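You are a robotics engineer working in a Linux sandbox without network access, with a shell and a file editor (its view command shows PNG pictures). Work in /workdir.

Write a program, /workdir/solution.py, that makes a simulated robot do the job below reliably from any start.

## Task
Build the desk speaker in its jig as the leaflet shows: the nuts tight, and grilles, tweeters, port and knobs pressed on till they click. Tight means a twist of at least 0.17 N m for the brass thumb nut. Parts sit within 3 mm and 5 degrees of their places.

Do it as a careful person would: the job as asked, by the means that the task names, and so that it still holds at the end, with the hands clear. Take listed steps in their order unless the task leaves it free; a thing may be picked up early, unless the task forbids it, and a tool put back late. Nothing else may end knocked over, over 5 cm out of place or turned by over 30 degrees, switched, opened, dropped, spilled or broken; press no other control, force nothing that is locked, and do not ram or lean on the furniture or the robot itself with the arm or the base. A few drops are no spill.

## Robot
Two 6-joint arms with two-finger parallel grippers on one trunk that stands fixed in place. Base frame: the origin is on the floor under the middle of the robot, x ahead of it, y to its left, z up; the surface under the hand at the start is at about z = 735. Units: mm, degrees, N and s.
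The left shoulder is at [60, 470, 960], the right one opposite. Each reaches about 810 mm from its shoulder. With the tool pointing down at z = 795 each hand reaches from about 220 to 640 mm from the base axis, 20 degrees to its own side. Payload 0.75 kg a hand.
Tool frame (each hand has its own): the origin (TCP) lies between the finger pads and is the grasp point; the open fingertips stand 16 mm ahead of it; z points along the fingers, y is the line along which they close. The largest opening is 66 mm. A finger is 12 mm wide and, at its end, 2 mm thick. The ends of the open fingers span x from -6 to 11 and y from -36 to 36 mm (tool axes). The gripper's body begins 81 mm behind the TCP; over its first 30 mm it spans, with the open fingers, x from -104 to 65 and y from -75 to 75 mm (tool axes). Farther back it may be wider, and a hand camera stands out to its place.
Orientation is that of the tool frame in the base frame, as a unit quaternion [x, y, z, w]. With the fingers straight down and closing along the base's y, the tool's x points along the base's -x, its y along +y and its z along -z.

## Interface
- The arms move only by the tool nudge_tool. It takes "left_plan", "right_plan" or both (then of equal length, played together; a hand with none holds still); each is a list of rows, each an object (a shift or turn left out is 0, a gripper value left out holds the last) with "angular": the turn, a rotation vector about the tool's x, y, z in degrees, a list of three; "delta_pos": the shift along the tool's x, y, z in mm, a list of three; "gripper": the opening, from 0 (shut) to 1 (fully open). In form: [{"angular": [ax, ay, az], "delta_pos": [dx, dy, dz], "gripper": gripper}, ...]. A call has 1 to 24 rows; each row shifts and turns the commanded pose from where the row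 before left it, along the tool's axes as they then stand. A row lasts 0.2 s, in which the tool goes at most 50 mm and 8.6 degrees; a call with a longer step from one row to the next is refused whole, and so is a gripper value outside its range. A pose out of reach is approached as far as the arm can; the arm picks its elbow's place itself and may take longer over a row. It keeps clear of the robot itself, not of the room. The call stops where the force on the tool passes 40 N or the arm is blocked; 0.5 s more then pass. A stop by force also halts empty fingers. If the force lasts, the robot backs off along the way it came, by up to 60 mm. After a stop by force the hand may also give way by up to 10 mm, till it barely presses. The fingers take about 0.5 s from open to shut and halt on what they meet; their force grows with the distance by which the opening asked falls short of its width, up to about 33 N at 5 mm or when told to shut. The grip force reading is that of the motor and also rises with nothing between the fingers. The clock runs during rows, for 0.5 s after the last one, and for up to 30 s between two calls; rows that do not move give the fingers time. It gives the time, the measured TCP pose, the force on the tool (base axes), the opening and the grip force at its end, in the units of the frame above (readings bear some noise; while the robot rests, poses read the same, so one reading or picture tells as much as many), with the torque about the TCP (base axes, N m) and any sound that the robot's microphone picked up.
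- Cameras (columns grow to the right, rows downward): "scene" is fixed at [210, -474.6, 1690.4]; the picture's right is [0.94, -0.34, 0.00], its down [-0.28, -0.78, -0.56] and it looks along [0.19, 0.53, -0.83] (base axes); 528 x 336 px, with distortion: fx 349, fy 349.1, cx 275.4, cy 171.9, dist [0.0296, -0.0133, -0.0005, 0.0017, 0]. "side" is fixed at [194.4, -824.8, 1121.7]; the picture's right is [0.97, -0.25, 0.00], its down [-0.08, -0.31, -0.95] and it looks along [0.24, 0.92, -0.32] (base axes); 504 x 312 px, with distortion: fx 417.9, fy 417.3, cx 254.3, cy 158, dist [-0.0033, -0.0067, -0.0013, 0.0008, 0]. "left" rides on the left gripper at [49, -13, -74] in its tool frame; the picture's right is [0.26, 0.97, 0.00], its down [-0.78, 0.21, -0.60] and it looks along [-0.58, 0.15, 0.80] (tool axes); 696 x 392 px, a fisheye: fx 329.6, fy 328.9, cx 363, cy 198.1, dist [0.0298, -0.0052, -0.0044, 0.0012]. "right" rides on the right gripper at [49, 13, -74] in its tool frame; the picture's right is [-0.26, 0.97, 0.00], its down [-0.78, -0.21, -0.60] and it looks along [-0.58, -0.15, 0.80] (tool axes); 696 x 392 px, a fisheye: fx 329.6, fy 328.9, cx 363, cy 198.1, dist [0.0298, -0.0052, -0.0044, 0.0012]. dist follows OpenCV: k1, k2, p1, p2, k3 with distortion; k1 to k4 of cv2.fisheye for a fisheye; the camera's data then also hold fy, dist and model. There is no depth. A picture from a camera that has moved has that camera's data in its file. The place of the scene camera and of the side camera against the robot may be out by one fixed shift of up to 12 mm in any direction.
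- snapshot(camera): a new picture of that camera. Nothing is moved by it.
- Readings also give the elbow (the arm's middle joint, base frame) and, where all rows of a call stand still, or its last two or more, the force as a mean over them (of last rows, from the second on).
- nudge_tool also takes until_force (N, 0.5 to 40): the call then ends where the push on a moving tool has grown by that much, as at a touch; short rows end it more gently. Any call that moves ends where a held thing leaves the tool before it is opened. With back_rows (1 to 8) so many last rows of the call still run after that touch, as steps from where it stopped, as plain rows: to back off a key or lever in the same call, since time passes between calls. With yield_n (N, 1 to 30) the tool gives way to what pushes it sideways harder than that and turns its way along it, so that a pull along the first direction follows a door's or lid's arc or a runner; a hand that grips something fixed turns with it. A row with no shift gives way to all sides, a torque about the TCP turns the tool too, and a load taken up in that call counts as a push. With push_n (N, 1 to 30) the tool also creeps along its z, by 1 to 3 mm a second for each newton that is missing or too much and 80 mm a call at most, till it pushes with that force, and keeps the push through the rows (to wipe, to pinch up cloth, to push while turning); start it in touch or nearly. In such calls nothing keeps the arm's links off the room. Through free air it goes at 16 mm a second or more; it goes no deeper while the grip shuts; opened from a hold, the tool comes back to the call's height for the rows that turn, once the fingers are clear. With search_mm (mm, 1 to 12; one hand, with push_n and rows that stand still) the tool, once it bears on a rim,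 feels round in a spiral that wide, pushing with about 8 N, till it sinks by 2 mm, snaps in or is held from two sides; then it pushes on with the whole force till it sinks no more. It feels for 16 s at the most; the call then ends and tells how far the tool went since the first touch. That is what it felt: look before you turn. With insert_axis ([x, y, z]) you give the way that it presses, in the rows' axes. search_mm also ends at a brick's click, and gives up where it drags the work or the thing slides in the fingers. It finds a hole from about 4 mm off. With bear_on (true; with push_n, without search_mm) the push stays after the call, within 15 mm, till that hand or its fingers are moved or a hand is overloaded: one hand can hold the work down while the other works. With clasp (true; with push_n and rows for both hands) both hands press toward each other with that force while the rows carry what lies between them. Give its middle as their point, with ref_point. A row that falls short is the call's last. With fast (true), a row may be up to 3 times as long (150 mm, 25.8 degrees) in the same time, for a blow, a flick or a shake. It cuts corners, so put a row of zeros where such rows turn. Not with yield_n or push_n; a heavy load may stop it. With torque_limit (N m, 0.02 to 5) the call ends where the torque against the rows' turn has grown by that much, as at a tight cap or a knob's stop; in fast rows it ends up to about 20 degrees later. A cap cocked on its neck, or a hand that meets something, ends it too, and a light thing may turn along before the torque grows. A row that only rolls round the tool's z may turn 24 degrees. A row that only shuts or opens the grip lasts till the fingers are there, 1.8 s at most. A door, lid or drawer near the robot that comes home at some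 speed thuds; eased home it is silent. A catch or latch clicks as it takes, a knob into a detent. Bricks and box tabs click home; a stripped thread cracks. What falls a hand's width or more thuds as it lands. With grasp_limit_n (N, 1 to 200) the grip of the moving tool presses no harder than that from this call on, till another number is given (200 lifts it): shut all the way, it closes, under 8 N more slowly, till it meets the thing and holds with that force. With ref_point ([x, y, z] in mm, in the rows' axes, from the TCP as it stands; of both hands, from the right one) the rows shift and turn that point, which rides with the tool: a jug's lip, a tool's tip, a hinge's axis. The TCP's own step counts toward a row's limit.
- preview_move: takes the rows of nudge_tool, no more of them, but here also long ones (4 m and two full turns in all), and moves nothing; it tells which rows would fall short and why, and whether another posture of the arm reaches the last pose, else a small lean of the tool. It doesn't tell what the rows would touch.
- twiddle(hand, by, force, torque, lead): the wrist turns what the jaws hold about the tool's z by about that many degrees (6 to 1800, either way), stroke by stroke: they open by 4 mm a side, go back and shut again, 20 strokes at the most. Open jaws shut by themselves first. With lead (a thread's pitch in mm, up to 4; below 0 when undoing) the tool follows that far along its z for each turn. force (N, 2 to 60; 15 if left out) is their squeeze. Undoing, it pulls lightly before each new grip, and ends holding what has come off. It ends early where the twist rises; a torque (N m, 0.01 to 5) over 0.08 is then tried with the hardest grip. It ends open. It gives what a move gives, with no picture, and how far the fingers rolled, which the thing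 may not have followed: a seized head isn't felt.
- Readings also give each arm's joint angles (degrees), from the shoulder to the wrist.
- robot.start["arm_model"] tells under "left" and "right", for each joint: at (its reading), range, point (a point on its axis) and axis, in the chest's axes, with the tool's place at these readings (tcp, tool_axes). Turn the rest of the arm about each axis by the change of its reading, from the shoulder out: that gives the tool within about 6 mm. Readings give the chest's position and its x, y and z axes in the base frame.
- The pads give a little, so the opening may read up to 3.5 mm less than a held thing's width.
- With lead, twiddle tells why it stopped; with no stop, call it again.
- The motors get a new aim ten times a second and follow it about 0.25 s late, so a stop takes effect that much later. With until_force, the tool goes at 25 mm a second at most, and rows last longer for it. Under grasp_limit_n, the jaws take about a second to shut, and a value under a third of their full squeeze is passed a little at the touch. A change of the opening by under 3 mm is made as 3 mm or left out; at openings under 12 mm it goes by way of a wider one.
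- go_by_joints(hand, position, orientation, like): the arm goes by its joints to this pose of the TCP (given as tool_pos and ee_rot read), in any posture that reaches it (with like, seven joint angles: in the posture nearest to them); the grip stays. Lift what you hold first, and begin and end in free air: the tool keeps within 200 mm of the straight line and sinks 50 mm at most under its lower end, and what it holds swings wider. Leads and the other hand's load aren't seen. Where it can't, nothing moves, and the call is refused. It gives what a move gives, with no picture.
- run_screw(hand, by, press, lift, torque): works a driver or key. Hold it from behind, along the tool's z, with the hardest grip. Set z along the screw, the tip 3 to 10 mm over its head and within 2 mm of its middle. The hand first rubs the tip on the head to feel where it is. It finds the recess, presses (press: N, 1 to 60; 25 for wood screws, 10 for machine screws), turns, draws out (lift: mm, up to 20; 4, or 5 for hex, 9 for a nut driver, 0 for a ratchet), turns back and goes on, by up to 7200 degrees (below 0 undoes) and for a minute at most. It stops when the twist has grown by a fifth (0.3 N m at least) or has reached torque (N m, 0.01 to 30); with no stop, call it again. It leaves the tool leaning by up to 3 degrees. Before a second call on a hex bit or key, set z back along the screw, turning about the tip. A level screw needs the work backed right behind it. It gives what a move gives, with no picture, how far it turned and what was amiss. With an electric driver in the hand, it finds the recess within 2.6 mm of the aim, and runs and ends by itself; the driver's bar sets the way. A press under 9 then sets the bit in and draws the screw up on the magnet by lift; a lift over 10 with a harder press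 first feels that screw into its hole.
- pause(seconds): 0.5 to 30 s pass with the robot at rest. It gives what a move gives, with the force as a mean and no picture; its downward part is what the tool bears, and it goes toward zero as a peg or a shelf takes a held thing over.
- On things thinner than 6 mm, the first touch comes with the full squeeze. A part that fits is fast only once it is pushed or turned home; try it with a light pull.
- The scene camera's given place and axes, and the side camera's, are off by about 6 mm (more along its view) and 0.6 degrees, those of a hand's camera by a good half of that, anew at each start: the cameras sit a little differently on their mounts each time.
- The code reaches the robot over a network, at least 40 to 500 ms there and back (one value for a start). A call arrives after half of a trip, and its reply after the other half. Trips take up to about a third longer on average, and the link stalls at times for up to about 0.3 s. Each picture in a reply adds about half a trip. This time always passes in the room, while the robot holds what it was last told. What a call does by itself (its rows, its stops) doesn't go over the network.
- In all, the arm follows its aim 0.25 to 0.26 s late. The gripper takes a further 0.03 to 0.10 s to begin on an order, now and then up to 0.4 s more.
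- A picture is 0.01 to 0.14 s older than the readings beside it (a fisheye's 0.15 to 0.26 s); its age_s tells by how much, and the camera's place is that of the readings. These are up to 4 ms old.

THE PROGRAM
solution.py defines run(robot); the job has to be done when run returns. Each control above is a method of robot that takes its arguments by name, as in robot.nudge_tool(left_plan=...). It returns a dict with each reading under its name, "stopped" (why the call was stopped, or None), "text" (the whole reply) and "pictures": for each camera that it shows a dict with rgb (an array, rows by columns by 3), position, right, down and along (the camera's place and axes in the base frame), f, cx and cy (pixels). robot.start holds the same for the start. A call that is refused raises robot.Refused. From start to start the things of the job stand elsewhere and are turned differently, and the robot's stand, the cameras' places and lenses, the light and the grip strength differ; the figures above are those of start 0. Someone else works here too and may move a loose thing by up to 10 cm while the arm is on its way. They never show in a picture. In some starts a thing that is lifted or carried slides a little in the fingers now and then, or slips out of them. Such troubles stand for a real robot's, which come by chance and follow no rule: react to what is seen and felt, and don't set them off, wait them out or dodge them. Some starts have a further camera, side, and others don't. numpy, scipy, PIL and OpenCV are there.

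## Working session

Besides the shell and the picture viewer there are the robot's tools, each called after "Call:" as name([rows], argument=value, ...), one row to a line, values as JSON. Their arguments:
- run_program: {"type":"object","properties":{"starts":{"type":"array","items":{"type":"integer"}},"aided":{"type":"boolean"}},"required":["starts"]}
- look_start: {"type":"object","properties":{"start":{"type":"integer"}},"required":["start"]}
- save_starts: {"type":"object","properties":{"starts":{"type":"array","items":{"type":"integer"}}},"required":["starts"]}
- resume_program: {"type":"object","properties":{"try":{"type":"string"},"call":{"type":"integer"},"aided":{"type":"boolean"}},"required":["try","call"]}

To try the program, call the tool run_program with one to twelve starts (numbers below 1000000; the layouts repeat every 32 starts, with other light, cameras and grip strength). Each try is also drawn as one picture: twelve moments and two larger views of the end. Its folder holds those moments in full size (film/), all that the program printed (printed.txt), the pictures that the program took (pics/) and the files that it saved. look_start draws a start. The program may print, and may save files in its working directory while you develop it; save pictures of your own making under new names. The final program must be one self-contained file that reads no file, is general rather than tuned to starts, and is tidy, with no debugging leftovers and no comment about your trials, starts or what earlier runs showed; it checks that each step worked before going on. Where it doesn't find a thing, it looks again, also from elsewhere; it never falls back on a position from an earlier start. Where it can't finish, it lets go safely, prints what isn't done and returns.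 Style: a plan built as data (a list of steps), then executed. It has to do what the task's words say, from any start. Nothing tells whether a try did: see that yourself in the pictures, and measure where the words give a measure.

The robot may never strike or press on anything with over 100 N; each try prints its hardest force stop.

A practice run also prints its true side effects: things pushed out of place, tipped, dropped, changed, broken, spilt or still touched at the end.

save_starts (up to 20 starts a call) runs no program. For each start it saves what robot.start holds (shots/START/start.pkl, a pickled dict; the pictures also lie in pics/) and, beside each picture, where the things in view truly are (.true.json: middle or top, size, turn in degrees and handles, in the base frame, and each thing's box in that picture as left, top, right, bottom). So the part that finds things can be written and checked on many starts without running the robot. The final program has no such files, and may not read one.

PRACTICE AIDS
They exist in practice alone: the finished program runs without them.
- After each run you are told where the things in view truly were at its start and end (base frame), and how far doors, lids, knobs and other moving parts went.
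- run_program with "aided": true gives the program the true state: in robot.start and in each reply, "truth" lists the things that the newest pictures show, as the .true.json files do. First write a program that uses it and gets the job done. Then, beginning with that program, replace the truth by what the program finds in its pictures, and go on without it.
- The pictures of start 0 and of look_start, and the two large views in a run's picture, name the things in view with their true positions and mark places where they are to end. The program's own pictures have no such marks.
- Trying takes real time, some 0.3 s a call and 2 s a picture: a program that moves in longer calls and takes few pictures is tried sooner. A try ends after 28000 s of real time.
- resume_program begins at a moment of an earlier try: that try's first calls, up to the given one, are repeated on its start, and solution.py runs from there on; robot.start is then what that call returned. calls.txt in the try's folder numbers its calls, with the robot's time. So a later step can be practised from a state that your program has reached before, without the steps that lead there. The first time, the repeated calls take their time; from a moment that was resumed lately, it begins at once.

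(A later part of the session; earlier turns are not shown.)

```bash
cd /workdir; ls runs/023_start152 | sed -n 1,60p | tr '\n' ' '; echo; grep -nE "^(19[5-9]|2[0-4][0-9]) " runs/023_start152/trace.txt | cut -c1-200 | head -70; cat tmp/p3.py | head -60
```

```text
calls.txt film film.png log.pkl o0022_sight.jpg o0031_held.jpg o0050_held.jpg o0067_sight.jpg o0076_held.jpg o0076_host.jpg o0078_held.jpg o0078_host.jpg o0088_host.jpg o0088_seated.jpg o0092_sight.jpg o0102_held.jpg o0102_host.jpg o0104_held.jpg o0104_host.jpg o0111_host.jpg o0111_seated.jpg o0114_sight.jpg o0123_held.jpg o0123_host.jpg o0125_held.jpg o0125_host.jpg o0147_held.jpg o0147_host.jpg o0157_swing.jpg o0163_host.jpg o0163_seated.jpg o0166_sight.jpg o0175_held.jpg o0175_host.jpg o0177_held.jpg o0177_host.jpg o0185_swing.jpg o0195_host.jpg o0195_seated.jpg o0198_sight.jpg o0206_held.jpg o0206_host.jpg o0218_host.jpg o0224_host.jpg o0224_seated.jpg o0232_host.jpg o0232_seated.jpg o0237_sight.jpg o0245_held.jpg o0245_host.jpg o0257_host.jpg o0262_host.jpg o0262_seated.jpg o0267_sight.jpg o0275_held.jpg o0275_host.jpg o0277_held.jpg o0277_host.jpg o0286_seated.jpg o0289_sight.jpg 
178:195 393s host 0.67 564 [-0.40 -0.16 0.78 -0.02 0.16 -0.11]
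179:195 393s seated divider 0.70 121 0.52 [0.62 -0.21 0.24 -0.22 1.72 0.33]
180:195 393s LEG pad 18.38 bed_down left 24 0 [593.5 578.7 735.0] -31.01 [530.4 43.4 743.1] -1.34
181:198 400s sight pad 0.69 60 0.59 [-5.04 4.11 2.77 0.71 0.83 0.09]
182:200 405s down [0.00 1.02 0.19]
183:201 407s shut 39.60 3.30 [-1.51 0.97 0.76]
184:206 417s held pad 0.81 55 [0.34 -1.26 0.87 -0.06 -1.30 0.02] 0.83 [0.16 -0.98 1.46 -0.02 -1.69 0.16]
185:206 417s host 0.60 209 [0.44 -1.53 0.06 0.12 0.34 0.47]
186:206 417s line up [0.29 -0.85 0.31 -0.24 1.39 0.61]
187:207 420s feed 50.18 [0.04 -0.22 49.8 0.17 0.00 -0.09]
188:208 421s feed 45.32 [-0.06 -0.34 47.0 -0.18 0.12 0.14]
189:209 423s feed 42.51 [-0.83 1.32 38.9 0.37 0.40 0.15]
190:210 425s feed 24.88 [-0.33 0.66 23.0 0.24 0.23 0.15]
191:211 427s feed 8.96 [-0.30 0.32 7.98 0.14 0.18 0.08]
192:212 428s feed 3.48 [-0.36 0.28 2.16 0.19 0.19 0.06]
193:213 430s feed -2.00 [0.34 0.83 -3.54 0.15 -0.01 0.19]
194:214 432s settle [-0.91 1.88 -2.38 0.42 0.16 0.02]
195:215 433s settle [0.11 -1.23 -1.04 -0.05 0.18 0.12]
196:216 435s settle [0.85 -0.32 0.09 0.05 -0.14 0.11]
197:217 436s settle [0.28 0.31 0.07 0.22 -0.05 -0.05]
198:218 436s host 0.44 57 [-0.90 -0.51 0.99 -0.46 -1.38 0.01]
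199:219 438s settle [-0.20 0.15 -0.46 0.05 -0.06 -0.09]
200:224 445s host 0.65 339 [-1.48 -1.06 0.06 0.15 -0.00 0.02]
201:224 445s seated pad 0.98 40 0.89 [1.58 2.11 0.15 -0.11 0.01 0.38]
202:227 452s down [-0.74 -1.07 -2.92]
203:232 458s host 0.61 296 [-1.18 -0.76 -0.15 0.09 0.06 0.04]
204:232 458s seated pad 0.98 41 0.90 [1.63 2.09 0.16 -0.06 0.00 0.43]
205:232 458s LEG pad 1.70 bed_down left 0 0 [602.9 497.4 735.0] 2.26 [531.9 211.8 743.1] -0.49
206:237 467s sight pad 0.93 115 0.85 [-0.48 -0.04 0.75 0.05 0.40 -0.01]
207:239 472s down [0.45 -0.35 0.29]
208:240 474s shut 42.50 1.80 [-2.03 -0.45 0.22]
209:245 482s held pad 0.80 73 [1.94 0.05 0.94 0.01 -0.66 0.26] 0.80 [1.94 0.05 0.98 -0.02 -0.70 0.25]
210:245 482s host 0.70 193 [-0.56 -0.21 -0.09 0.01 0.02 -0.22]
211:245 482s line up [1.43 0.51 -2.47 -0.03 0.45 -0.07]
212:246 484s feed 52.95 [-0.40 -0.28 52.3 0.24 -0.03 0.03]
213:247 486s feed 47.76 [-1.43 0.64 46.3 0.43 0.49 0.02]
214:248 488s feed 41.75 [-1.49 1.56 38.9 0.29 0.32 0.04]
215:249 490s feed 24.94 [-2.48 0.40 22.3 0.00 0.48 -0.17]
"""first placement of a pad: truth before release, after; what the program believed"""
import pickle,numpy as np,sys,re,glob
np.set_printoptions(suppress=True,precision=1,linewidth=220)
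def nums(s): return np.array([float(x) for x in re.findall(r'-?\d+\.?\d*',s)])
rows=[]
for d in sorted(sum((glob.glob(f'/workdir/runs/{r}_start*/') for r in sys.argv[1:]),[])):
    L=[e for e in pickle.load(open(d+'log.pkl','rb')) if 'name' in e]
    tr=[l.split() for l in open(d+'trace.txt')]; tr=[w for w in tr if w and w[0].isdigit()]
    leg=None
    for w in tr:
        n=int(w[0])
        if w[2]=='LEG': leg=w if w[3]=='pad' and w[5]=='bed_down' else None; k=None
        elif leg and w[2]=='settle': k=n; res=nums(' '.join(w[3:]))
        elif leg and w[2]=='host': hk=n
        elif leg and w[2]=='seated' and k:
            off=nums(' '.join(w[7:])); seat=nums(' '.join(leg[9:]))[4:6]; side=leg[6]
            def P(j):
                c=[np.array(t['centre']+[t['tilt']],float) for t in L[j-1].get('reply',{}).get('truth',[]) if 'pad' in t['name'] and np.linalg.norm(t['centre'][:2]-seat)<20]
                return c[0] if c else np.full(4,np.nan)
            H=lambda j:np.array(L[j-1]['reply'][side+'_tool_pos'])
            s=np.sign(seat[1]-np.mean([t['centre'][1] for t in L[n-1]['reply']['truth'] if 'divider' in t['name']] or [0]))
            rel=(P(n)-P(k))[:2]
            rows.append(np.r_[s,int(leg[7]),side=='left',res[:3],P(k)[2]-758,P(k)[3],rel,off[:2],off[:2]-rel-res[:2]])
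            if int(leg[7])>14: print(d[-10:-1],rows[-1])
            leg=None
R=np.array(rows); print('s pitch left | res xyz | height tilt | release xy | seen xy | belief error xy')
for s in (-1,1):
    for name,m in (('flat',R[:,1]<=14),('slant',R[:,1]>14)):
        Q=R[(R[:,0]==s)&m]
        if len(Q): print(s,name,len(Q),'\n  mean',np.nanmean(Q,0),'\n  sd  ',np.nanstd(Q,0))
```

View /workdir/runs/023_start152/o0206_held.jpg

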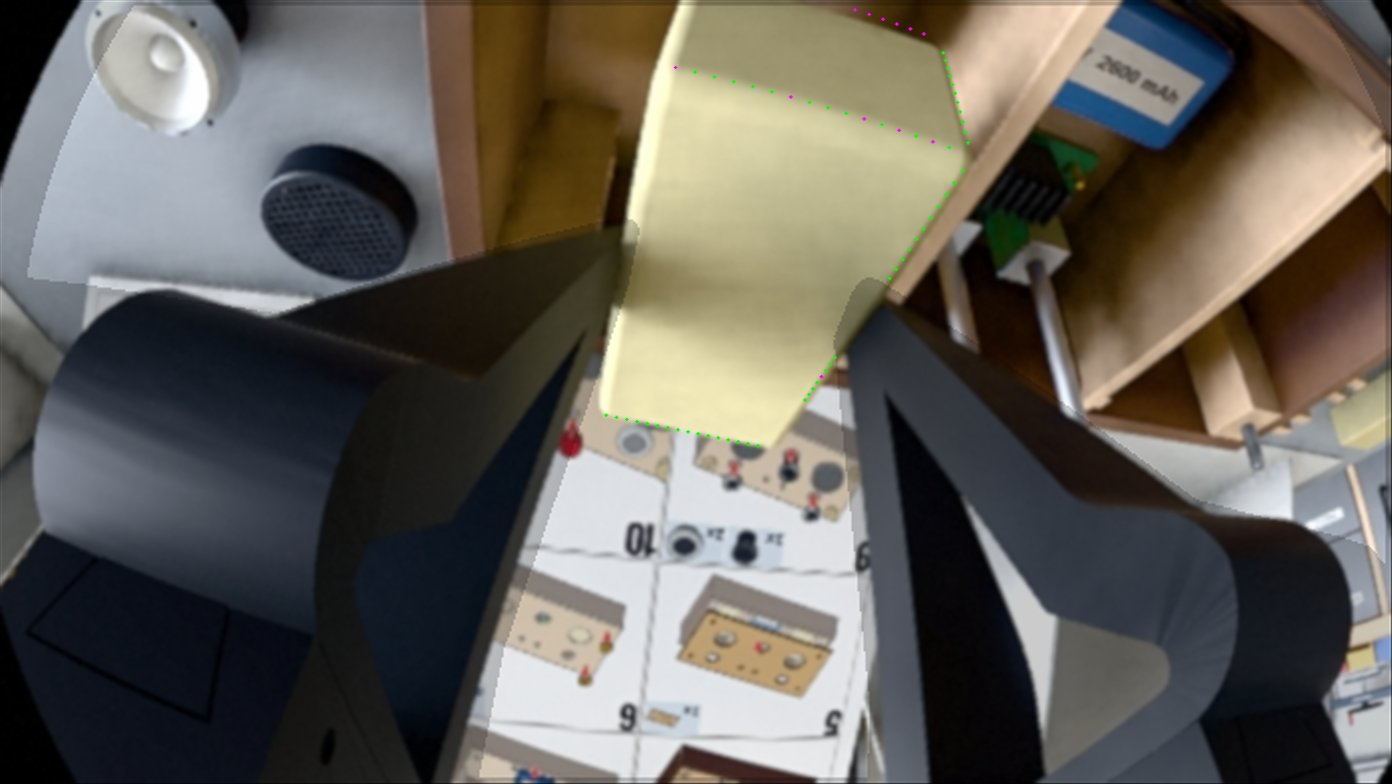

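View /workdir/runs/023_start152/o0218_host.jpg

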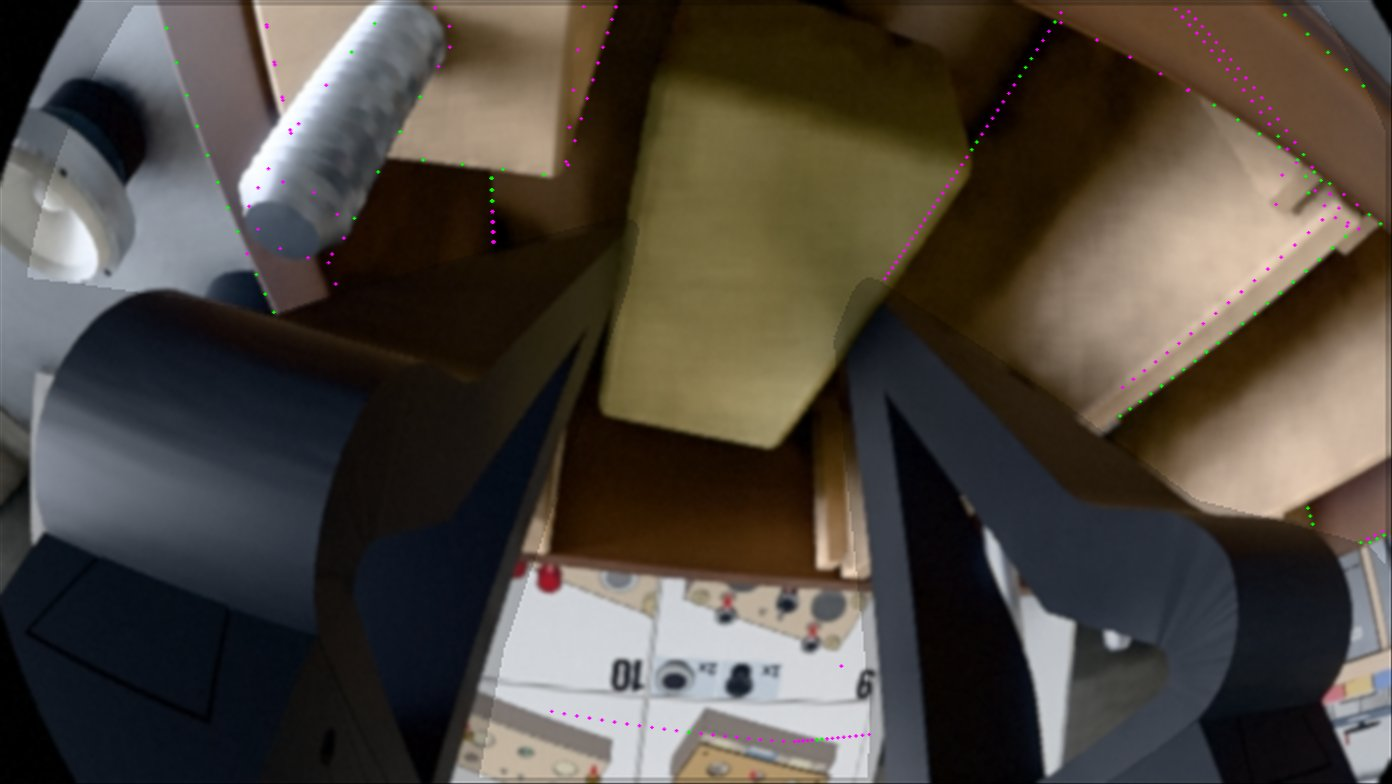

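```bash
cd /workdir; ls -t tmp | head -70 | tr '\n' ' '; echo; cat tmp/n6.py | head -50; echo ------; cat tmp/devtail.py 2>/dev/null | head -90; ls runs
```

```text
p3.py p2.py p1.py devtail.py e3.py lint.py s1.py b2.py e2.py n11.py b1.py m.log e1.py n10.py n9_021.npy n9_020.npy n9.py n8.py n7.py a.png n6.py n5.py e23.py e22.py e21.py nuts2.pkl n4.py ntr.py n3.py n2.py nuts.pkl db020.pkl n1.py eng.pkl t82.py t81.py t80.py sol020.py e6.py h1.py e5.py s7.py s4.out e4.py s6.py sdb.py s5.py s4.py s3.py s2.py stray_019_start19.pkl stray_019_start28.pkl stray_019_start9.pkl stray_019_start26.pkl stray_019_start23.pkl stray_019_start17.pkl stray_019_start4.pkl stray_019_start7.pkl replay.py sol019.py t73.py t72.py r71.pkl db019.pkl hdb.py t71.py t70.py t64.py t63.py d8.py 
"""vision error at the last line up"""
import pickle,numpy as np,sys,re,glob,os
from scipy.spatial.transform import Rotation
np.set_printoptions(suppress=True,precision=1,linewidth=200)
def nums(s): return np.array([float(x) for x in re.findall(r'-?\d+\.?\d*',s)])
def errors(run):
  rows=[]
  for r in sorted(os.path.basename(d) for d in glob.glob(f'/workdir/runs/{run}_start*') if os.path.isdir(d)):
    L=[e for e in pickle.load(open(f'/workdir/runs/{r}/log.pkl','rb')) if 'name' in e]
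    tr={}
    for l in open(f'/workdir/runs/{r}/trace.txt'):
        w=l.split()
        if w and w[0].isdigit(): tr.setdefault(int(w[0]),[]).append(w[2:])
    legs=[(n,t) for n in sorted(tr) for t in tr[n] if t[0]=='LEG']
    def get(n,name): return [np.array(t['centre']+[t['yaw'],t['tilt']]) for t in L[n-1].get('reply',{}).get('truth',[]) if name in t['name']]
    for (n,t),(m,_) in zip(legs,legs[1:]+[(len(L),0)]):
        if t[1]!='nut' or t[3]!='screw_on': continue
        side=t[4]; seat=nums(' '.join(t[7:]))[4:6]
        later=[p[:2]-get(k,'baffle')[0][:2] for k in range(n,len(L)) for p in get(k,'nut') if np.linalg.norm(p[:2]-seat)<8 and 820<=p[2]<=826 and p[4]==0 and get(k,'baffle')][:150]
        if len(later)<8: continue
        for k in range(n+1,m):
            lu=[q for q in tr.get(k,[]) if q[0]=='line']
            if not lu: continue
            miss=nums(' '.join(lu[0]))
            if miss[2]<-8: continue
            N=[p for p in get(k-1,'nut') if np.linalg.norm(p[:2]-seat)<12]; B=[get(j,'baffle')[0][:2] for j in range(k-4,k+1) if get(j,'baffle')]
            if not N or not B: continue
            S=np.mean(later,0)+np.mean(B,0)
            R=Rotation.from_quat(L[k-2]['reply'][side+'_ee_rot']).as_matrix(); y=R[:2,1]/np.linalg.norm(R[:2,1]); x=np.array([-y[1],y[0]]); x*=np.sign(x@R[:2,0])
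            e=N[0][:2]-S+miss[:2]; dh=N[0][2]-820-(14.3-miss[2]); host=nums(' '.join([q for q in tr[k] if q[0]=='host'][0]))
            rows.append((r,k,side,int(t[5]),e@x,e@y,dh,host[1],host[2:4]@x,host[4],N[0][4]))
  return rows
if __name__=='__main__':
  for run in sys.argv[1:]:
    rows=errors(run); A=np.array([r[3:] for r in rows],float)
    for lo,hi in((-20,8),(12,50)):
        B=A[(A[:,0]>=lo)&(A[:,0]<=hi)]; print(run,lo,hi,len(B),'mean',B[:,1:4].mean(0),'sd',B[:,1:4].std(0),'corr with host x,z',np.corrcoef(B[:,1],B[:,5])[0,1].round(2),np.corrcoef(B[:,1],B[:,6])[0,1].round(2))
    for r in rows:
        if np.hypot(r[4],r[5])>2.2: print('  ',r[0][9:],r[1],r[2],r[3],np.array(r[4:]))
------


# ---- development only ----
import pickle as _pickle, traceback as _traceback, time as _time
np.set_printoptions(suppress=True, precision=2, linewidth=250)
_LOG, _STATE = [], {"calls": 0, "time": 0.0, "file": None}


def tilt_of(T):
    return np.degrees(np.arccos(np.clip(T[2, 2], -1, 1)))


def _short(x):
    if isinstance(x, (float, np.floating)): return "%.2f" % x
    if isinstance(x, np.ndarray): return "[" + " ".join("%.1f" % v if abs(v) >= 10 else "%.2f" % v for v in x.ravel()) + "]"
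    if isinstance(x, tuple): return "(" + " ".join(map(_short, x)) + ")"
    return str(x)


def trace(*a):
    if _STATE["file"] is None: _STATE["file"] = open("trace.txt", "w")
    print("%d %.0fs" % (_STATE["calls"], _STATE["time"]), *map(_short, a), file=_STATE["file"], flush=True)


def trace_fit(tag, view, things, others=()):
    im = (255 * (np.clip(view.image, 0, 255) / 255.) ** .8 * np.where(view.free, 1, .8)[..., None]).astype(np.uint8)[..., ::-1]
    z = cv2.warpAffine(im, np.array([[2, 0, 0], [0, 2, 0]], float), (1392, 784), flags=cv2.INTER_CUBIC)
    for sh, T in things:
        rows, st = sh.seen(view, T, [o for o in others if o[1] is not T], most=5000)
        if not len(rows): continue
        px, n = view.normals(apply(T, rows[:, :3]), rows[:, 3:6] @ T[:3, :3].T); off, m = view.edge_offsets(px, n, st, 2)
        for p, o, k in zip(px, off, m):
            cv2.circle(z, tuple(np.rint(p * 32).astype(int)), 18, (0, 255, 0) if abs(o) < 1 and k > .02 else (255, 0, 255), -1, cv2.LINE_AA, 4)
    cv2.imwrite("o%04d_%s.jpg" % (_STATE["calls"], tag), z, [cv2.IMWRITE_JPEG_QUALITY, 85])
    _LOG.append(dict(fit=tag, call=_STATE["calls"], side=view.side, q=view.q, cam=view.T, tool=view.tool, poses=[T for _, T in things]))


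class _Proxy:
    def __init__(self, robot):
        self._robot, self.start, self.Refused = robot, robot.start, robot.Refused
        _LOG.append(dict(start=self._slim(robot.start)))

    @staticmethod
    def _slim(r):
        r = dict(r)
        if r.get("pictures"): r["pictures"] = {c: {k: v for k, v in p.items() if k != "rgb"} for c, p in r["pictures"].items()}
        return r

    def __getattr__(self, name):
        def call(**kw):
            _STATE["calls"] += 1
            if _STATE["time"] > _STATE.get("limit", 2750): raise RuntimeError("time limit")
            try: r = getattr(self._robot, name)(**kw)
            except self.Refused as e:
                trace("REFUSED", name, str(e)[:200]); _LOG.append(dict(name=name, kw=kw, refused=str(e))); raise
            _STATE["time"] = r.get("time", _STATE["time"])
            _LOG.append(dict(name=name, kw=kw, reply=self._slim(r)))
            odd = [l for l in r["text"].split("\n") if l and not (l.startswith(("left_", "right_", "chest", "time", "stops so far")) or "joints allow" in l)]
            if name != "snapshot" and (odd or r.get("stopped")): trace("SAID", name, r.get("stopped"), " | ".join(odd)[:420])
            return r
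        return call


_FULL = list(PLAN)


def _variant_short():
    _STATE["limit"] = 900


def _variant_stud():
    def run_down(self, part, step, seat, height):
        self.hold.G = self.hold.planned
        self.regrip(lifted(seat, height), 0)
        height += self.nut_rise(part, lifted(step.seat, height), False)
        self.stroke(lifted(seat, height), 0, NUT.squeeze)
        self.let_go(part)
    Builder.run_down, _STATE["limit"] = run_down, 1000


def _variant_drop():
    _STATE["limit"], _STATE["drop"] = 1000, True


def _drop_test(builder):
    arms, bench = builder.arms, builder.bench
    rng = np.random.default_rng(int(sum(arms.robot.start["left_tool_pos"])))
    kinds = [NUT, DRIVER, GRILLE, PORT, TWEETER, KNOB]
    for kind in [kinds[i] for i in rng.permutation(6)]:
        try:
003_start0
004_start0
005_start0
005_start16
005_start5
006_start0
006_start16
006_start5
007_start0
007_start16
007_start2
007_start23
007_start5
007_start9
008_start0
008_start16
008_start2
008_start23
008_start5
008_start9
009_start0
009_start1
009_start2
009_start3
010_start0
010_start1
010_start2
010_start3
011_start0
011_start1
011_start2
011_start3
012_start0
012_start1
013_start0
013_start12
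013_start16
013_start17
013_start18
013_start2
013_start23
013_start24
013_start3
013_start5
013_start7
013_start9
014_start12
014_start13
014_start16
014_start17
014_start19
014_start21
014_start23
014_start24
014_start26
014_start27
014_start5
014_start7
015_start10
015_start12
015_start16
015_start18
015_start19
015_start21
015_start24
015_start25
015_start26
015_start27
015_start4
015_start7
016_start11
016_start13
016_start14
016_start15
016_start20
016_start22
016_start28
016_start29
016_start30
016_start31
016_start6
016_start8
017_start0
017_start11
017_start12
017_start13
017_start14
017_start15
017_start19
017_start2
017_start21
017_start26
017_start6
017_start7
018_start32
018_start33
018_start34
018_start35
018_start36
018_start37
018_start39
018_start41
018_start45
018_start48
018_start51
018_start55
019_start13
019_start16
019_start17
019_start19
019_start2
019_start20
019_start23
019_start26
019_start28
019_start4
019_start7
019_start9
020_start66
020_start70
020_start72
020_start74
020_start75
020_start76
020_start78
020_start79
020_start81
020_start82
020_start85
020_start88
021_start66
021_start70
021_start72
021_start74
021_start75
021_start76
021_start78
021_start79
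021_start81
021_start82
021_start85
021_start88
022_start64
022_start65
022_start67
022_start69
022_start71
022_start73
022_start77
022_start80
022_start83
022_start87
022_start91
022_start94
023_start130
023_start134
023_start138
023_start140
023_start145
023_start146
023_start149
023_start150
023_start152
023_start154
023_start156
023_start159
```

```bash
cd /workdir; cat src/h_bench.py
```

```text
# ---------------------------------------------------------------------------------------------
# The bench: what lies where
# ---------------------------------------------------------------------------------------------

CABINET_REGION = ((300, 700), (-250, 320))
KIT_REGION = ((-250, 170), (-545, 520))  # from the cabinet; another job's things lie beyond
CABINET_TOP = ((-70, 70), (-140, 140))
STANDS_BEGIN, TRUNK_FRONT = 165.0, 185.0
# In the order in which they are looked for: how many the kit has, and the least quality of a sighting.
KIT = {BAFFLE: (1, 0.42), GRILLE: (2, 0.42), TWEETER: (2, 0.45), NUT: (4, 0.5), KNOB: (2, 0.45), BATTERY: (1, 0.3),
       PORT: (1, 0.52), DRIVER: (2, 0.45), AMPLIFIER: (1, 0.4), FULL_RACK: (1, 0.35), PAD: (2, 0.45)}
# The tilts at which the round parts may come to lie after a fall.
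TOPPLED = {kind: [ToppledKind(kind, tilt) for tilt in (side, 180)]
           for kind, side in {NUT: 90, DRIVER: 65, GRILLE: 90, TWEETER: 66, PORT: 81, KNOB: 90}.items()}


class Part:
    def __init__(self, kind, T):
        self.kind, self.T, self.fitted = kind, T, False


def covers(shape, T, point, margin):
    """Whether a point lies within a margin of a shape's footprint."""
    local = apply(inv(T), point)[:2]
    if not len(shape.boxes):
        return np.linalg.norm(local) < shape.high[0] + margin
    return bool(np.all((local > shape.low[:2] - margin) & (local < shape.high[:2] + margin)))


def quality(view, kind, fit, others):
    return fit.share * likeness(view, kind.shape, fit.T, others)


def sightings(view, kind, region, others, foot=None, taken=()):
    """The poses at which a picture shows a part of this kind, each with its quality."""
    def free(T):
        return not any(covers(shape, U, T[:3, 3], 0.6 * min(kind.size) / 2) for shape, U in taken)

    found = []
    for _, T in candidates(view, kind, region, kind.foot if foot is None else foot, free=free):
        leeway = [5, 5, 1.5, 0.3, 0.3, 0.01 if kind.round else 6]
        fits = [view.search(kind.shape, U, leeway, None, 20, others) if kind.shape.plain
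                else view.fit(kind.shape, U, leeway, None, others, (4, 3, 2))
                for U in (T @ upright(0, 0, 0, yaw) for yaw in range(0, kind.period, 90))]
        found.append(max(((quality(view, kind, fit, others), fit.T) for fit in fits), key=lambda pair: pair[0]))
    return found


def fallen_sightings(view, kind, place, others):
    """How well a round part, standing or toppled, matches the picture about a place: quality, kind and pose."""
    found = []
    radius = 2 * int(np.clip(0.3 * kind.radius * view.focal[0] / np.linalg.norm(place[:3, 3] - view.eye), 7, 20))
    for lying in (kind, *TOPPLED[kind]):
        starts = [place @ upright(0, 0, 0, yaw) for yaw in range(0, 1 if lying.round else 360, 15)]
        starts.sort(key=lambda T: -max([score for score, *_ in view.best_shifts(lying.shape, T, radius, others)],
                                       default=0))
        for T in starts[:4]:
            leeway = [12, 12, 1.5, 0.3, 0.3, 0.01 if lying.round else 10]
            fit = view.search(lying.shape, T, leeway, None, radius, others)
            found.append((quality(view, lying, fit, others), lying, fit.T))
    return found


def way_up(view, T):
    """A nut's two ends look much alike, so it counts as standing only where that fits the picture far better."""
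    standing, upturned = (view.search(kind.shape, T, [2, 2, 2.5, 0.5, 0.5, 0.01], apply(T, NUT.middle), 10).share
                          for kind in (NUT, TOPPLED[NUT][-1]))
    trace("way up", standing, upturned)
    return TOPPLED[NUT][-1] if upturned > 0.77 * standing else NUT


def best_places(found, least, apart):
    """Joins the sightings of one thing. Those that several pictures agree on come first."""
    places = []
    for score, T in sorted(found, key=lambda pair: -pair[0]):
        twin = next((place for place in places if distance(place[1], T) < apart), None)
        if twin is not None:
            twin[0].append(score)
        elif score > least:
            places.append(([score], T))
    places.sort(key=lambda place: -place[0][0] - 0.3 * sum(place[0][1:2]))
    trace("places", [(np.round(scores[:3], 2).tolist(), T[:2, 3].round().tolist()) for scores, T in places])
    return [T for _, T in places]


class Bench:
    def __init__(self, calibration):
        self.calibration, self.parts, self.fixtures, self.host = calibration, [], [], CABINET.shape
        self.awkward = []  # the tool's poses at which the step in hand has failed

    @property
    def cabinet(self):
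        return self.calibration.cabinet()

    def loose(self, kind):
        return [part for part in self.parts if part.kind is kind and not part.fitted]

    def lacking(self):
        return [kind for kind, (count, _) in KIT.items()
                if len(self.loose(DIVIDER if kind is FULL_RACK else kind)) < count]

    def others(self, *without):
        """The parts as pairs of shape and pose."""
        return [(part.kind.shape, part.T) for part in self.parts if part not in without]

    def things(self, *without):
        return [(self.host, self.cabinet), *self.others(*without)]

    def mark_fitted(self, part, seat):
        """Once the baffle is on, it and what it covers count as the cabinet."""
        part.fitted, part.T = True, self.cabinet @ seat
        if part.kind is BAFFLE:
            self.host, self.parts = CLOSED_CABINET, [part for part in self.parts if not part.fitted]

    def foreseen(self, part, plan):
        """The bench as it will be when a part's turn comes, if it is the last of its kind."""
        bench = Bench(self.calibration)
        bench.fixtures = self.fixtures
        bench.parts = [Part(other.kind, other.T) for other in self.parts if other is not part]
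        for step in plan:
            if bench.loose(step.kind):
                bench.mark_fitted(bench.loose(step.kind)[0], step.seat)
            elif step.kind is part.kind:
                break
        return bench

    def region(self):
        return np.array(KIT_REGION) + self.cabinet[:2, 3:]

    def find_cabinet(self, views):
        fits = [(view.search(CABINET.shape, T, [12, 12, 12, 4, 4, 4], view.eye, 16), view) for view in views
                for _, T in candidates(view, CABINET, CABINET_REGION, yaws=np.arange(-30, 31, 3), most=3)]
        fit, view = max(fits, key=lambda pair: pair[0].share * min(pair[0].count, 400), default=(Fit(None), None))
        trace("cabinet", fit.share, fit.count)
        if fit.share < 0.62 or fit.count < 200:
            return False
        self.calibration.x[24:] = *fit.T[:2, 3], yaw_of(fit.T)
        self.calibration.learn(view.side, view.q, inv(view.T) @ fit.T, fit.information)
        return True

    def calibrate(self, views):
        """Learns the arms' errors from where the empty cabinet shows in the pictures."""
        for view in sorted(views, key=lambda view: np.linalg.norm(view.eye - self.cabinet[:3, 3])):
            view.recalibrate(self.calibration)
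            fit = view.search(CABINET.shape, self.cabinet, [12, 12, 12, 4, 4, 4], view.eye, 50)
            trace("calibrate", view.side, fit.share, fit.count, twist_between(self.cabinet, fit.T, view.eye))
            if fit.share > 0.55 and fit.count > 100:
                self.calibration.learn(view.side, view.q, inv(view.T) @ fit.T, fit.information)

    def find_parts(self, views):
        """Adds the parts that are still lacking, as far as the pictures show them."""
        for view in views:
            view.recalibrate(self.calibration)
        for kind in self.lacking():
            least = KIT[kind][1]
            region, things = self.region(), self.things()
            if kind.foot > TABLE or kind is PAD:
                region[0, 1] -= 45
            found = [pair for view in views
                     for pair in sightings(view, kind, region, things, taken=things + self.fixtures)]
            trace("kind", kind.name)
            for T in best_places(found, least, max(14, 0.4 * min(kind.size))):
                if kind in self.lacking() and not any(
                        covers(kind.shape, part.T, T[:3, 3], 12) for part in self.loose(kind)):
                    self.add(kind, upright(*T[:2, 3], kind.foot, yaw_of(T)))

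    def strays(self, view, kind, near, reach):
        """What the picture shows of a kind about a place: on the table, on its stand, or in or on the cabinet."""
        things, found = self.things(), []
        inner = CABINET_FOOT + (FACE if self.host is CLOSED_CABINET else FLOOR)
        for foot in {TABLE, kind.foot, inner}:
            bounds = self.cabinet[:2, 3:] + CABINET_TOP if foot == inner else self.region()
            region = np.clip(near[:2, None] + (-reach, reach), *np.hsplit(bounds, 2))
            known = things[foot == inner:] + self.fixtures * (foot == TABLE)
            seen = [(score, kind, T) for score, T in sightings(view, kind, region, things, foot, known)]
            for place in odd_places(view, kind, region, foot, known + [(JIG, self.cabinet)]) if kind in TOPPLED else ():
                seen += fallen_sightings(view, kind, place, things)
            found += [triple for triple in seen
                      if covers(self.host, self.cabinet, triple[2][:3, 3], 0) == (foot == inner)]
        return [(score * (0.9 + 0.25 * max(0, pattern_match(view, lying.shape, T, things)) + 0.05 * (lying is kind)),
                 lying, T) for score, lying, T in found]

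    def find_stray(self, view, kind, near, reach):
        """The best of the strays and its quality, which is the less the more often the fingers have missed there."""
        found = [(score * 0.85 ** sum(distance(T, U) < 40 for U in self.awkward), Part(lying, levelled(T)))
                 for score, lying, T in self.strays(view, kind, near, reach)]
        trace("strays", [(round(float(score), 2), part.kind.tilt, part.T[:3, 3].round().tolist()) for score, part in sorted(found, key=lambda pair: -pair[0])[:4]])
        score, part = max(found, key=lambda pair: pair[0], default=(0, None))
        if part and kind is NUT and part.kind.round:
            part.kind = way_up(view, part.T)
        return score, part

    def add(self, kind, T):
        if kind is FULL_RACK:
            self.fixtures.append((RACK, T))
            self.parts += [Part(DIVIDER, T @ pose((0, y, 0))) for y in RACK_SLOTS]
        else:
            self.fixtures += [(REST, T)] if kind is BAFFLE else []
            self.parts.append(Part(kind, T))

    def relief(self, *without):
        return Relief(self.things(*without) + self.fixtures + [(JIG, self.cabinet)], self.cabinet[0, 3] + STANDS_BEGIN)


class Relief:
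    """A map of the heights of the things on the bench, as they are and grown by some margins."""

    CORNER, CELLS = np.array([100, -800]), (750, 1600)
    MARGINS, PENALTIES = (0, 2, 5, 11), np.array([20.0, 3.0, 1.2, 0.5])
    DEEPEST = 8.0  # the hand is somewhat slimmer than its points

    def __init__(self, things, stands):
        self.stands = stands
        heights = np.full(self.CELLS[::-1], TABLE - 1, np.float32)
        tops = [(apply(T, size[5] * UP)[2], self._outline(kind, size, T))
                for shape, T in things for kind, size, _, _ in shape.solids]
        for top, outline in sorted(tops, key=lambda pair: pair[0]):
            cv2.fillConvexPoly(heights, np.rint(16 * (outline - self.CORNER)).astype(np.int32), float(top), shift=4)
        self.heights = np.array([cv2.dilate(heights, cv2.getStructuringElement(cv2.MORPH_ELLIPSE, (2 * m + 1,) * 2))
                                 for m in self.MARGINS])

    @staticmethod
    def _outline(kind, size, T):
        if kind == "box":
            return apply(T, size[[[0, 1, 5], [3, 1, 5], [3, 4, 5], [0, 4, 5]]])[:, :2]
        angle = np.linspace(0, 2 * np.pi, 20, False)
        return apply(T, size[[0, 1, 5]] + size[3] * np.c_[np.cos(angle), np.sin(angle), 0 * angle])[:, :2]

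    def depths(self, points):
        """How far the points lie below the surface at the most, for each margin."""
        cells = np.clip(np.rint(points[:, :2] - self.CORNER).astype(int), 0, np.array(self.CELLS) - 1)
        return (self.heights[:, cells[:, 1], cells[:, 0]] - points[:, 2]).max(1)

    def top_under(self, point):
        """The height of the highest thing within a hand's breadth of a point."""
        about = np.array([(x, y, 0) for x in (-40, 0, 40) for y in (-40, 0, 40)])
        return float(self.depths(point * (1, 1, 0) + about)[-1])

    def overreach(self, points):
        """How far the points reach into where the leaflet and the other stands may be."""
        high = points[points[:, 2] > TABLE + 30]
        return (high[:, 0] - self.stands - np.minimum(0.3 * (high[:, 2] - TABLE), 35)).max(initial=0)

    def penalty(self, points):
        """What it counts against a pose that its points come near things, the stands or the trunk."""
        depths, near = self.depths(points), 0.08 * max(0, TRUNK_FRONT - points[:, 0].min())
        if depths[0] > self.DEEPEST:
            return np.inf
        return self.PENALTIES @ np.clip(depths / 8, 0, 5) ** 0.5 + 0.15 * self.overreach(points) + near
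```

```bash
cd /workdir; cat tmp/replay.py; echo -----; sed -n 90,200p tmp/devtail.py; echo -----; cat src/m_run.py; grep -n "def fit\b\|def search\|def fit(" -A38 src/c_view.py | head -110
```

```text
"""replay.py RUN_startN solfile : replays a run; saves the bench at every stray look"""
import sys,pickle,glob,os,json,re,cv2,numpy as np
run=sys.argv[1]; os.makedirs('/tmp/rp'+run,exist_ok=True); src=open(sys.argv[2]).read(); os.chdir('/tmp/rp'+run)
G={'__name__':'sol'}; exec(compile(src,'sol','exec'),G)
L=pickle.load(open(f'/workdir/runs/{run}/log.pkl','rb'))
files=sorted((f for f in glob.glob(f'/workdir/runs/{run}/pics/*.png') if not os.path.basename(f).startswith('000')),key=lambda f:int(os.path.basename(f).split('_')[0]))
rgb=lambda f: cv2.imread(f)[...,::-1].copy()
tilts={int(l.split()[0]):int(re.search(r'\] \((\d+) ',l)[1]) for l in open(f'/workdir/runs/{run}/trace.txt') if ' look for ' in l and 'None' not in l}
fits={e['call']:e for e in L if e.get('fit')=='stray'}
class Robot:
    class Refused(Exception): pass
    def __init__(s):
        s.start=L[0]['start']; s.calls=[e for e in L if 'name' in e]; s.n=0; s.k=0; s.truth=s.start.get('truth')
        for c,p in s.start['pictures'].items(): p['rgb']=rgb(f'/workdir/runs/{run}/pics/000_{c}.png')
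    def __getattr__(s,name):
        def call(**kw):
            e=s.calls[s.n]; s.n+=1
            if e['name']!=name: raise RuntimeError(f'diverged at {s.n}')
            if 'refused' in e: raise s.Refused(e['refused'])
            r=dict(e['reply']); s.truth=r.get('truth',s.truth)
            if name=='snapshot':
                s.file=files[s.k]; s.k+=1; r['pictures']={c:dict(p,rgb=rgb(s.file)) for c,p in r['pictures'].items()}
            else: s.last=r
            return r
        return call
R=Robot(); OUT=[]
def stub(self,view,kind,near,reach):
    c=R.n; e=fits[c]
    OUT.append(dict(run=run,call=c,kind=kind.name,near=near,reach=reach,file=R.file,cam=view.T,tool=view.tool,side=view.side,q=view.q,width=R.last[view.side+'_width'],
        truth=R.truth,cal=self.calibration.x.copy(),cabinet=self.cabinet,closed=self.host is G['CLOSED_CABINET'],parts=[(p.kind.name,p.kind.tilt,p.T,p.fitted) for p in self.parts],
        fixtures=[('RACK' if s is G['RACK'] else 'REST',T) for s,T in self.fixtures],got=(tilts[c],e['poses'][0]) if e['poses'] else None))
    if not e['poses']: return None
    return G['Part']([k for k in [kind]+G['TOPPLED'].get(kind,[]) if k.tilt==tilts[c]][0],e['poses'][0])
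G['Bench'].find_stray=stub; G['trace_fit']=lambda *a:None
G['run'](R)
pickle.dump(OUT,open(f'/workdir/tmp/stray_{run}.pkl','wb')); print(run,len(OUT),'of',len(fits))
-----
        try:
            options = []
            for part in bench.loose(kind):
                planner = Planner(bench, part)
                taking, places = planner.taking(planner.holds, part.T), [T for T in planner.free_places() if T[0, 3] > TRUNK_FRONT + 85][:5]
                for hold in shortlist(taking):
                    for T, yaw, pitch in product(places, range(-90, 91, 30), (70, 55, 40)):
                        U = pose(T[:3, 3] + 75 * UP, pointing(yaw, pitch))
                        options.append((taking[hold][0] + posture_cost(hold.side, U, *planner.limits[hold.side]) + 0.1 * abs(pitch - hold.pitch - 65)
                                        + planner.relief.penalty(apply(U, hand_points(hold.side, 66))), part, hold, taking[hold][1], U, pitch))
            cost, part, hold, turn, U, pitch = min(options, key=lambda o: o[0])
            trace("DROP", kind.name, cost, hold.side, hold.pitch, pitch, U[:3, 3])
            builder.pick(part, Leg(0, hold, None, turn, pose()))
            builder.travel(hold.side, U, part)
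            arms.unload(hold.side)
            arms.play(Motion(arms, hold.side).grip(66).rest(8))
            part = builder.recover(part, kind)
            for _ in range(4):
                if part.kind is kind: break
                try: builder.attempt(*builder.choose(Step(kind, (0, 0, 0)), [part]))
                except Trouble as trouble: trace("TROUBLE", kind.name, trouble)
                part = builder.recover(part, kind)
            trace("RESULT", part.kind.name, part.T[:3, 3])
        except (Trouble, ValueError) as trouble:
            trace("FAILED", kind.name, trouble)
            with suppress(Trouble): builder.put_down()


def _run(robot):
    builder = Builder(robot)
    builder.survey()
    if _STATE.get("drop"): return _drop_test(builder)
    try: builder.prepare(_FULL)
    except Trouble as trouble:
        print(trouble); trace("FAILED prepare", trouble)
        with suppress(Trouble): builder.put_down()
    for step in PLAN:
        try:
            builder.fit(step)
        except Trouble as trouble:
            print(trouble); trace("FAILED", step.kind.name, trouble)
            with suppress(Trouble): builder.put_down()
    builder.withdraw()


def run(robot):
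    global PLAN
    key = tuple(round(v) for v in robot.start["left_tool_pos"])
    near = [k for k in _STEPS if np.abs(np.subtract(k, key)).max() < 3] or [k for k in _STEPS if k == (0, 0, 0)]
    if near:
        PLAN = [PLAN[i] for i in _STEPS[near[0]][0]]
        for name in _STEPS[near[0]][1]: globals()['_variant_' + name]()
    began = _time.time()
    try: _run(_Proxy(robot))
    except Exception: print(_traceback.format_exc()[-900:])
    finally:
        print("robot %.0f s, real %.0f s, %d calls" % (_STATE["time"], _time.time() - began, _STATE["calls"]))
        _pickle.dump(_LOG, open("log.pkl", "wb"))
-----


# ---------------------------------------------------------------------------------------------
# The plan, in the leaflet's order
# ---------------------------------------------------------------------------------------------

# The fingers have room beside the battery only while they lean away from the near wall.
LEANING = Slant((18.5, 0, 0), (0, 15, 0), (-0.7, 0, 0))
# A pad is let fall the last bit, from a hand that leans away from the divider.
PAD_RELEASES = {s: Slant((0, 0, 0), (-4 * s, 0, 0), (0, 0, 12)) for s in SIGNS}
TO_THE_WALL = [(1, 0.5), (1, 0), (1, -0.2), (0.85, -0.2), (0.7, -0.3)]
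BATTERY_CORNER = Slant((18.5, 33, 0), (-4, 0, 0), (-2, -3, 0), 5,
                       TO_THE_WALL + [(0.55, -0.4), (0.4, -0.5), (0.2, -0.5), (0, -0.5)])
# A divider's far end swings to and fro as it comes down, to find its slot.
DIVIDER_CORNER = Slant((-60.4, 0, 0), (0, -8, 0), (2.5, 0, 0), 11,
                       TO_THE_WALL + [(0.6 - 0.6 * row / 16, -0.6, 2 * np.sin(row * np.pi / 4)) for row in range(17)])

PLAN = [
    Step(BATTERY, (-26, 0, FLOOR), 7.5, "lay_in", release=LEANING, slant=BATTERY_CORNER, hover=(0, 0, 28)),
    Step(AMPLIFIER, (31, 0, FLOOR), 9.0, "lay_in", hover=(-3, 0, 28)),
    Step(DIVIDER, (0, -42, FLOOR), 61.0, "slide_in", slant=DIVIDER_CORNER, stop=(0, 42, FLOOR)),
    Step(DIVIDER, (0, 42, FLOOR), 61.0, "slide_in", slant=DIVIDER_CORNER),
    *[Step(PAD, (0, y, FLOOR), 49.0, "bed_down", release=PAD_RELEASES[np.sign(y)]) for y in (-84.0, 84.4)],
    Step(BAFFLE, (0, 0, RIM), 20.0, "lay_in", hover=(36, 45, 28), slack=8),
    *[Step(NUT, (x, y, FACE), 8.3, "screw_on", hover=(0, 0, 22)) for x, y in STUDS],
    *[Step(DRIVER, (-18, y, FACE - 21), 21.0, "lay_in") for y in (78, -78)],
    *[Step(GRILLE, (-18, y, FACE), 9.0, "click_in") for y in (78, -78)],
    Step(PORT, (-26, 0, FACE - 35.4), 35.4, "click_in"),
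    *[Step(TWEETER, (38, y, FACE - 10.5), 10.5, "click_in") for y in (78, -78)],
    *[Step(KNOB, (39, y, FACE + 1), 13.0, "click_in") for y in (16, -16)],
]


def run(robot):
    builder, left = Builder(robot), list(PLAN)
    try:
        builder.survey()
        builder.prepare(PLAN)
        while left:
            builder.fit(left[0])
            left.pop(0)
    except Trouble as trouble:
        print(f"Stopped: {trouble}. Not fitted: {', '.join(step.kind.name for step in left)}.")
    builder.withdraw()
103:    def fit(self, shape, start, leeway, pivot=None, others=(), reaches=(6, 3, 2), prior=None):
104-        """Moves the shape from its start pose onto the picture's edges.
105-
106-        leeway: how far the pose may be from the prior, as a twist about the pivot."""
107-        prior = start if prior is None else prior
108-        pivot = prior[:3, 3] if pivot is None else pivot
109-        stiffness = np.diag(1 / np.square(leeway)) if np.ndim(leeway) == 1 else np.linalg.inv(leeway)
110-        twist = twist_between(prior, start, pivot)
111-        for reach in reaches:
112-            T = twisted(prior, twist, pivot)
113-            rows, steps = shape.seen(self, T, others)
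114-            if len(rows) < 6:
115-                return Fit(T)
116-            points = apply(T, rows[:, :3])
117-            pixels, normals = self.normals(points, rows[:, 3:6] @ T[:3, :3].T)
118-            offsets, marked = self.edge_offsets(pixels, normals, steps, reach)
119-            pull = np.stack([((self.project(points + 0.1 * e) - pixels) * normals).sum(1) * 10
120-                             for e in np.eye(3)], 1)
121-            J = np.hstack([pull, np.radians(np.cross(points - pivot - twist[:3], pull))])
122-            trust = np.clip((marked - 0.012) / 0.04, 0, 1) * min(1.0, 60 / len(rows))
123-            change = np.zeros(6)
124-            for scale in np.geomspace(reach, max(0.5, reach / 6), 7):
125-                weight = trust / (1 + ((offsets - J @ change) / scale) ** 2) ** 2 / max(0.5, reach / 6) ** 2
126-                information = J.T @ (J * weight[:, None])
127-                change = np.linalg.solve(information + stiffness, J.T @ (weight * offsets) - stiffness @ twist)
128-            twist = twist_between(prior, twisted(T, change, pivot + twist[:3]), pivot)
129-        found = (np.abs(offsets - J @ change) < 1.0) & (marked > 0.02)
130-        return Fit(twisted(prior, twist, pivot), information, found.mean(), int(found.sum()))
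131-
132-    def best_shifts(self, shape, T, radius, others=(), count=1):
133-        """The shifts in the picture that lay most of the shape's edges on matching ones."""
134-        rows, steps = shape.seen(self, T, others, most=300)
135-        if len(rows) < 6:
136-            return []
137-        pick = np.linspace(0, len(rows) - 1, min(len(rows), 250)).astype(int)
138-        rows, steps = rows[pick], steps[pick]
139-        pixels, normals = self.normals(apply(T, rows[:, :3]), rows[:, 3:6] @ T[:3, :3].T)
140-        slopes = self.slopes[WIDEST_SEARCH - radius:, WIDEST_SEARCH - radius:]
141-        total = np.zeros((radius + 1, radius + 1), np.float32)
--
151:    def search(self, shape, prior, leeway, pivot, radius, others=(), variants=(), tries=2):
152-        """Fits a shape that may be far from its prior in the picture."""
153-        starts = []
154-        for T in (prior, *variants):
155-            for score, middle, shift in self.best_shifts(shape, T, radius, others, tries):
156-                a, b = self.rays([middle, middle + shift])
157-                starts.append((score, turned(T, rot(np.degrees(np.cross(a, b))), self.eye)))
158-        starts.sort(key=lambda start: -start[0])
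159-        fits = [self.fit(shape, T, leeway, pivot, others, (12, 8, 5, 3, 2), prior) for _, T in starts[:tries]]
160-        return max(fits, key=lambda fit: fit.share, default=Fit(prior))
161-
```

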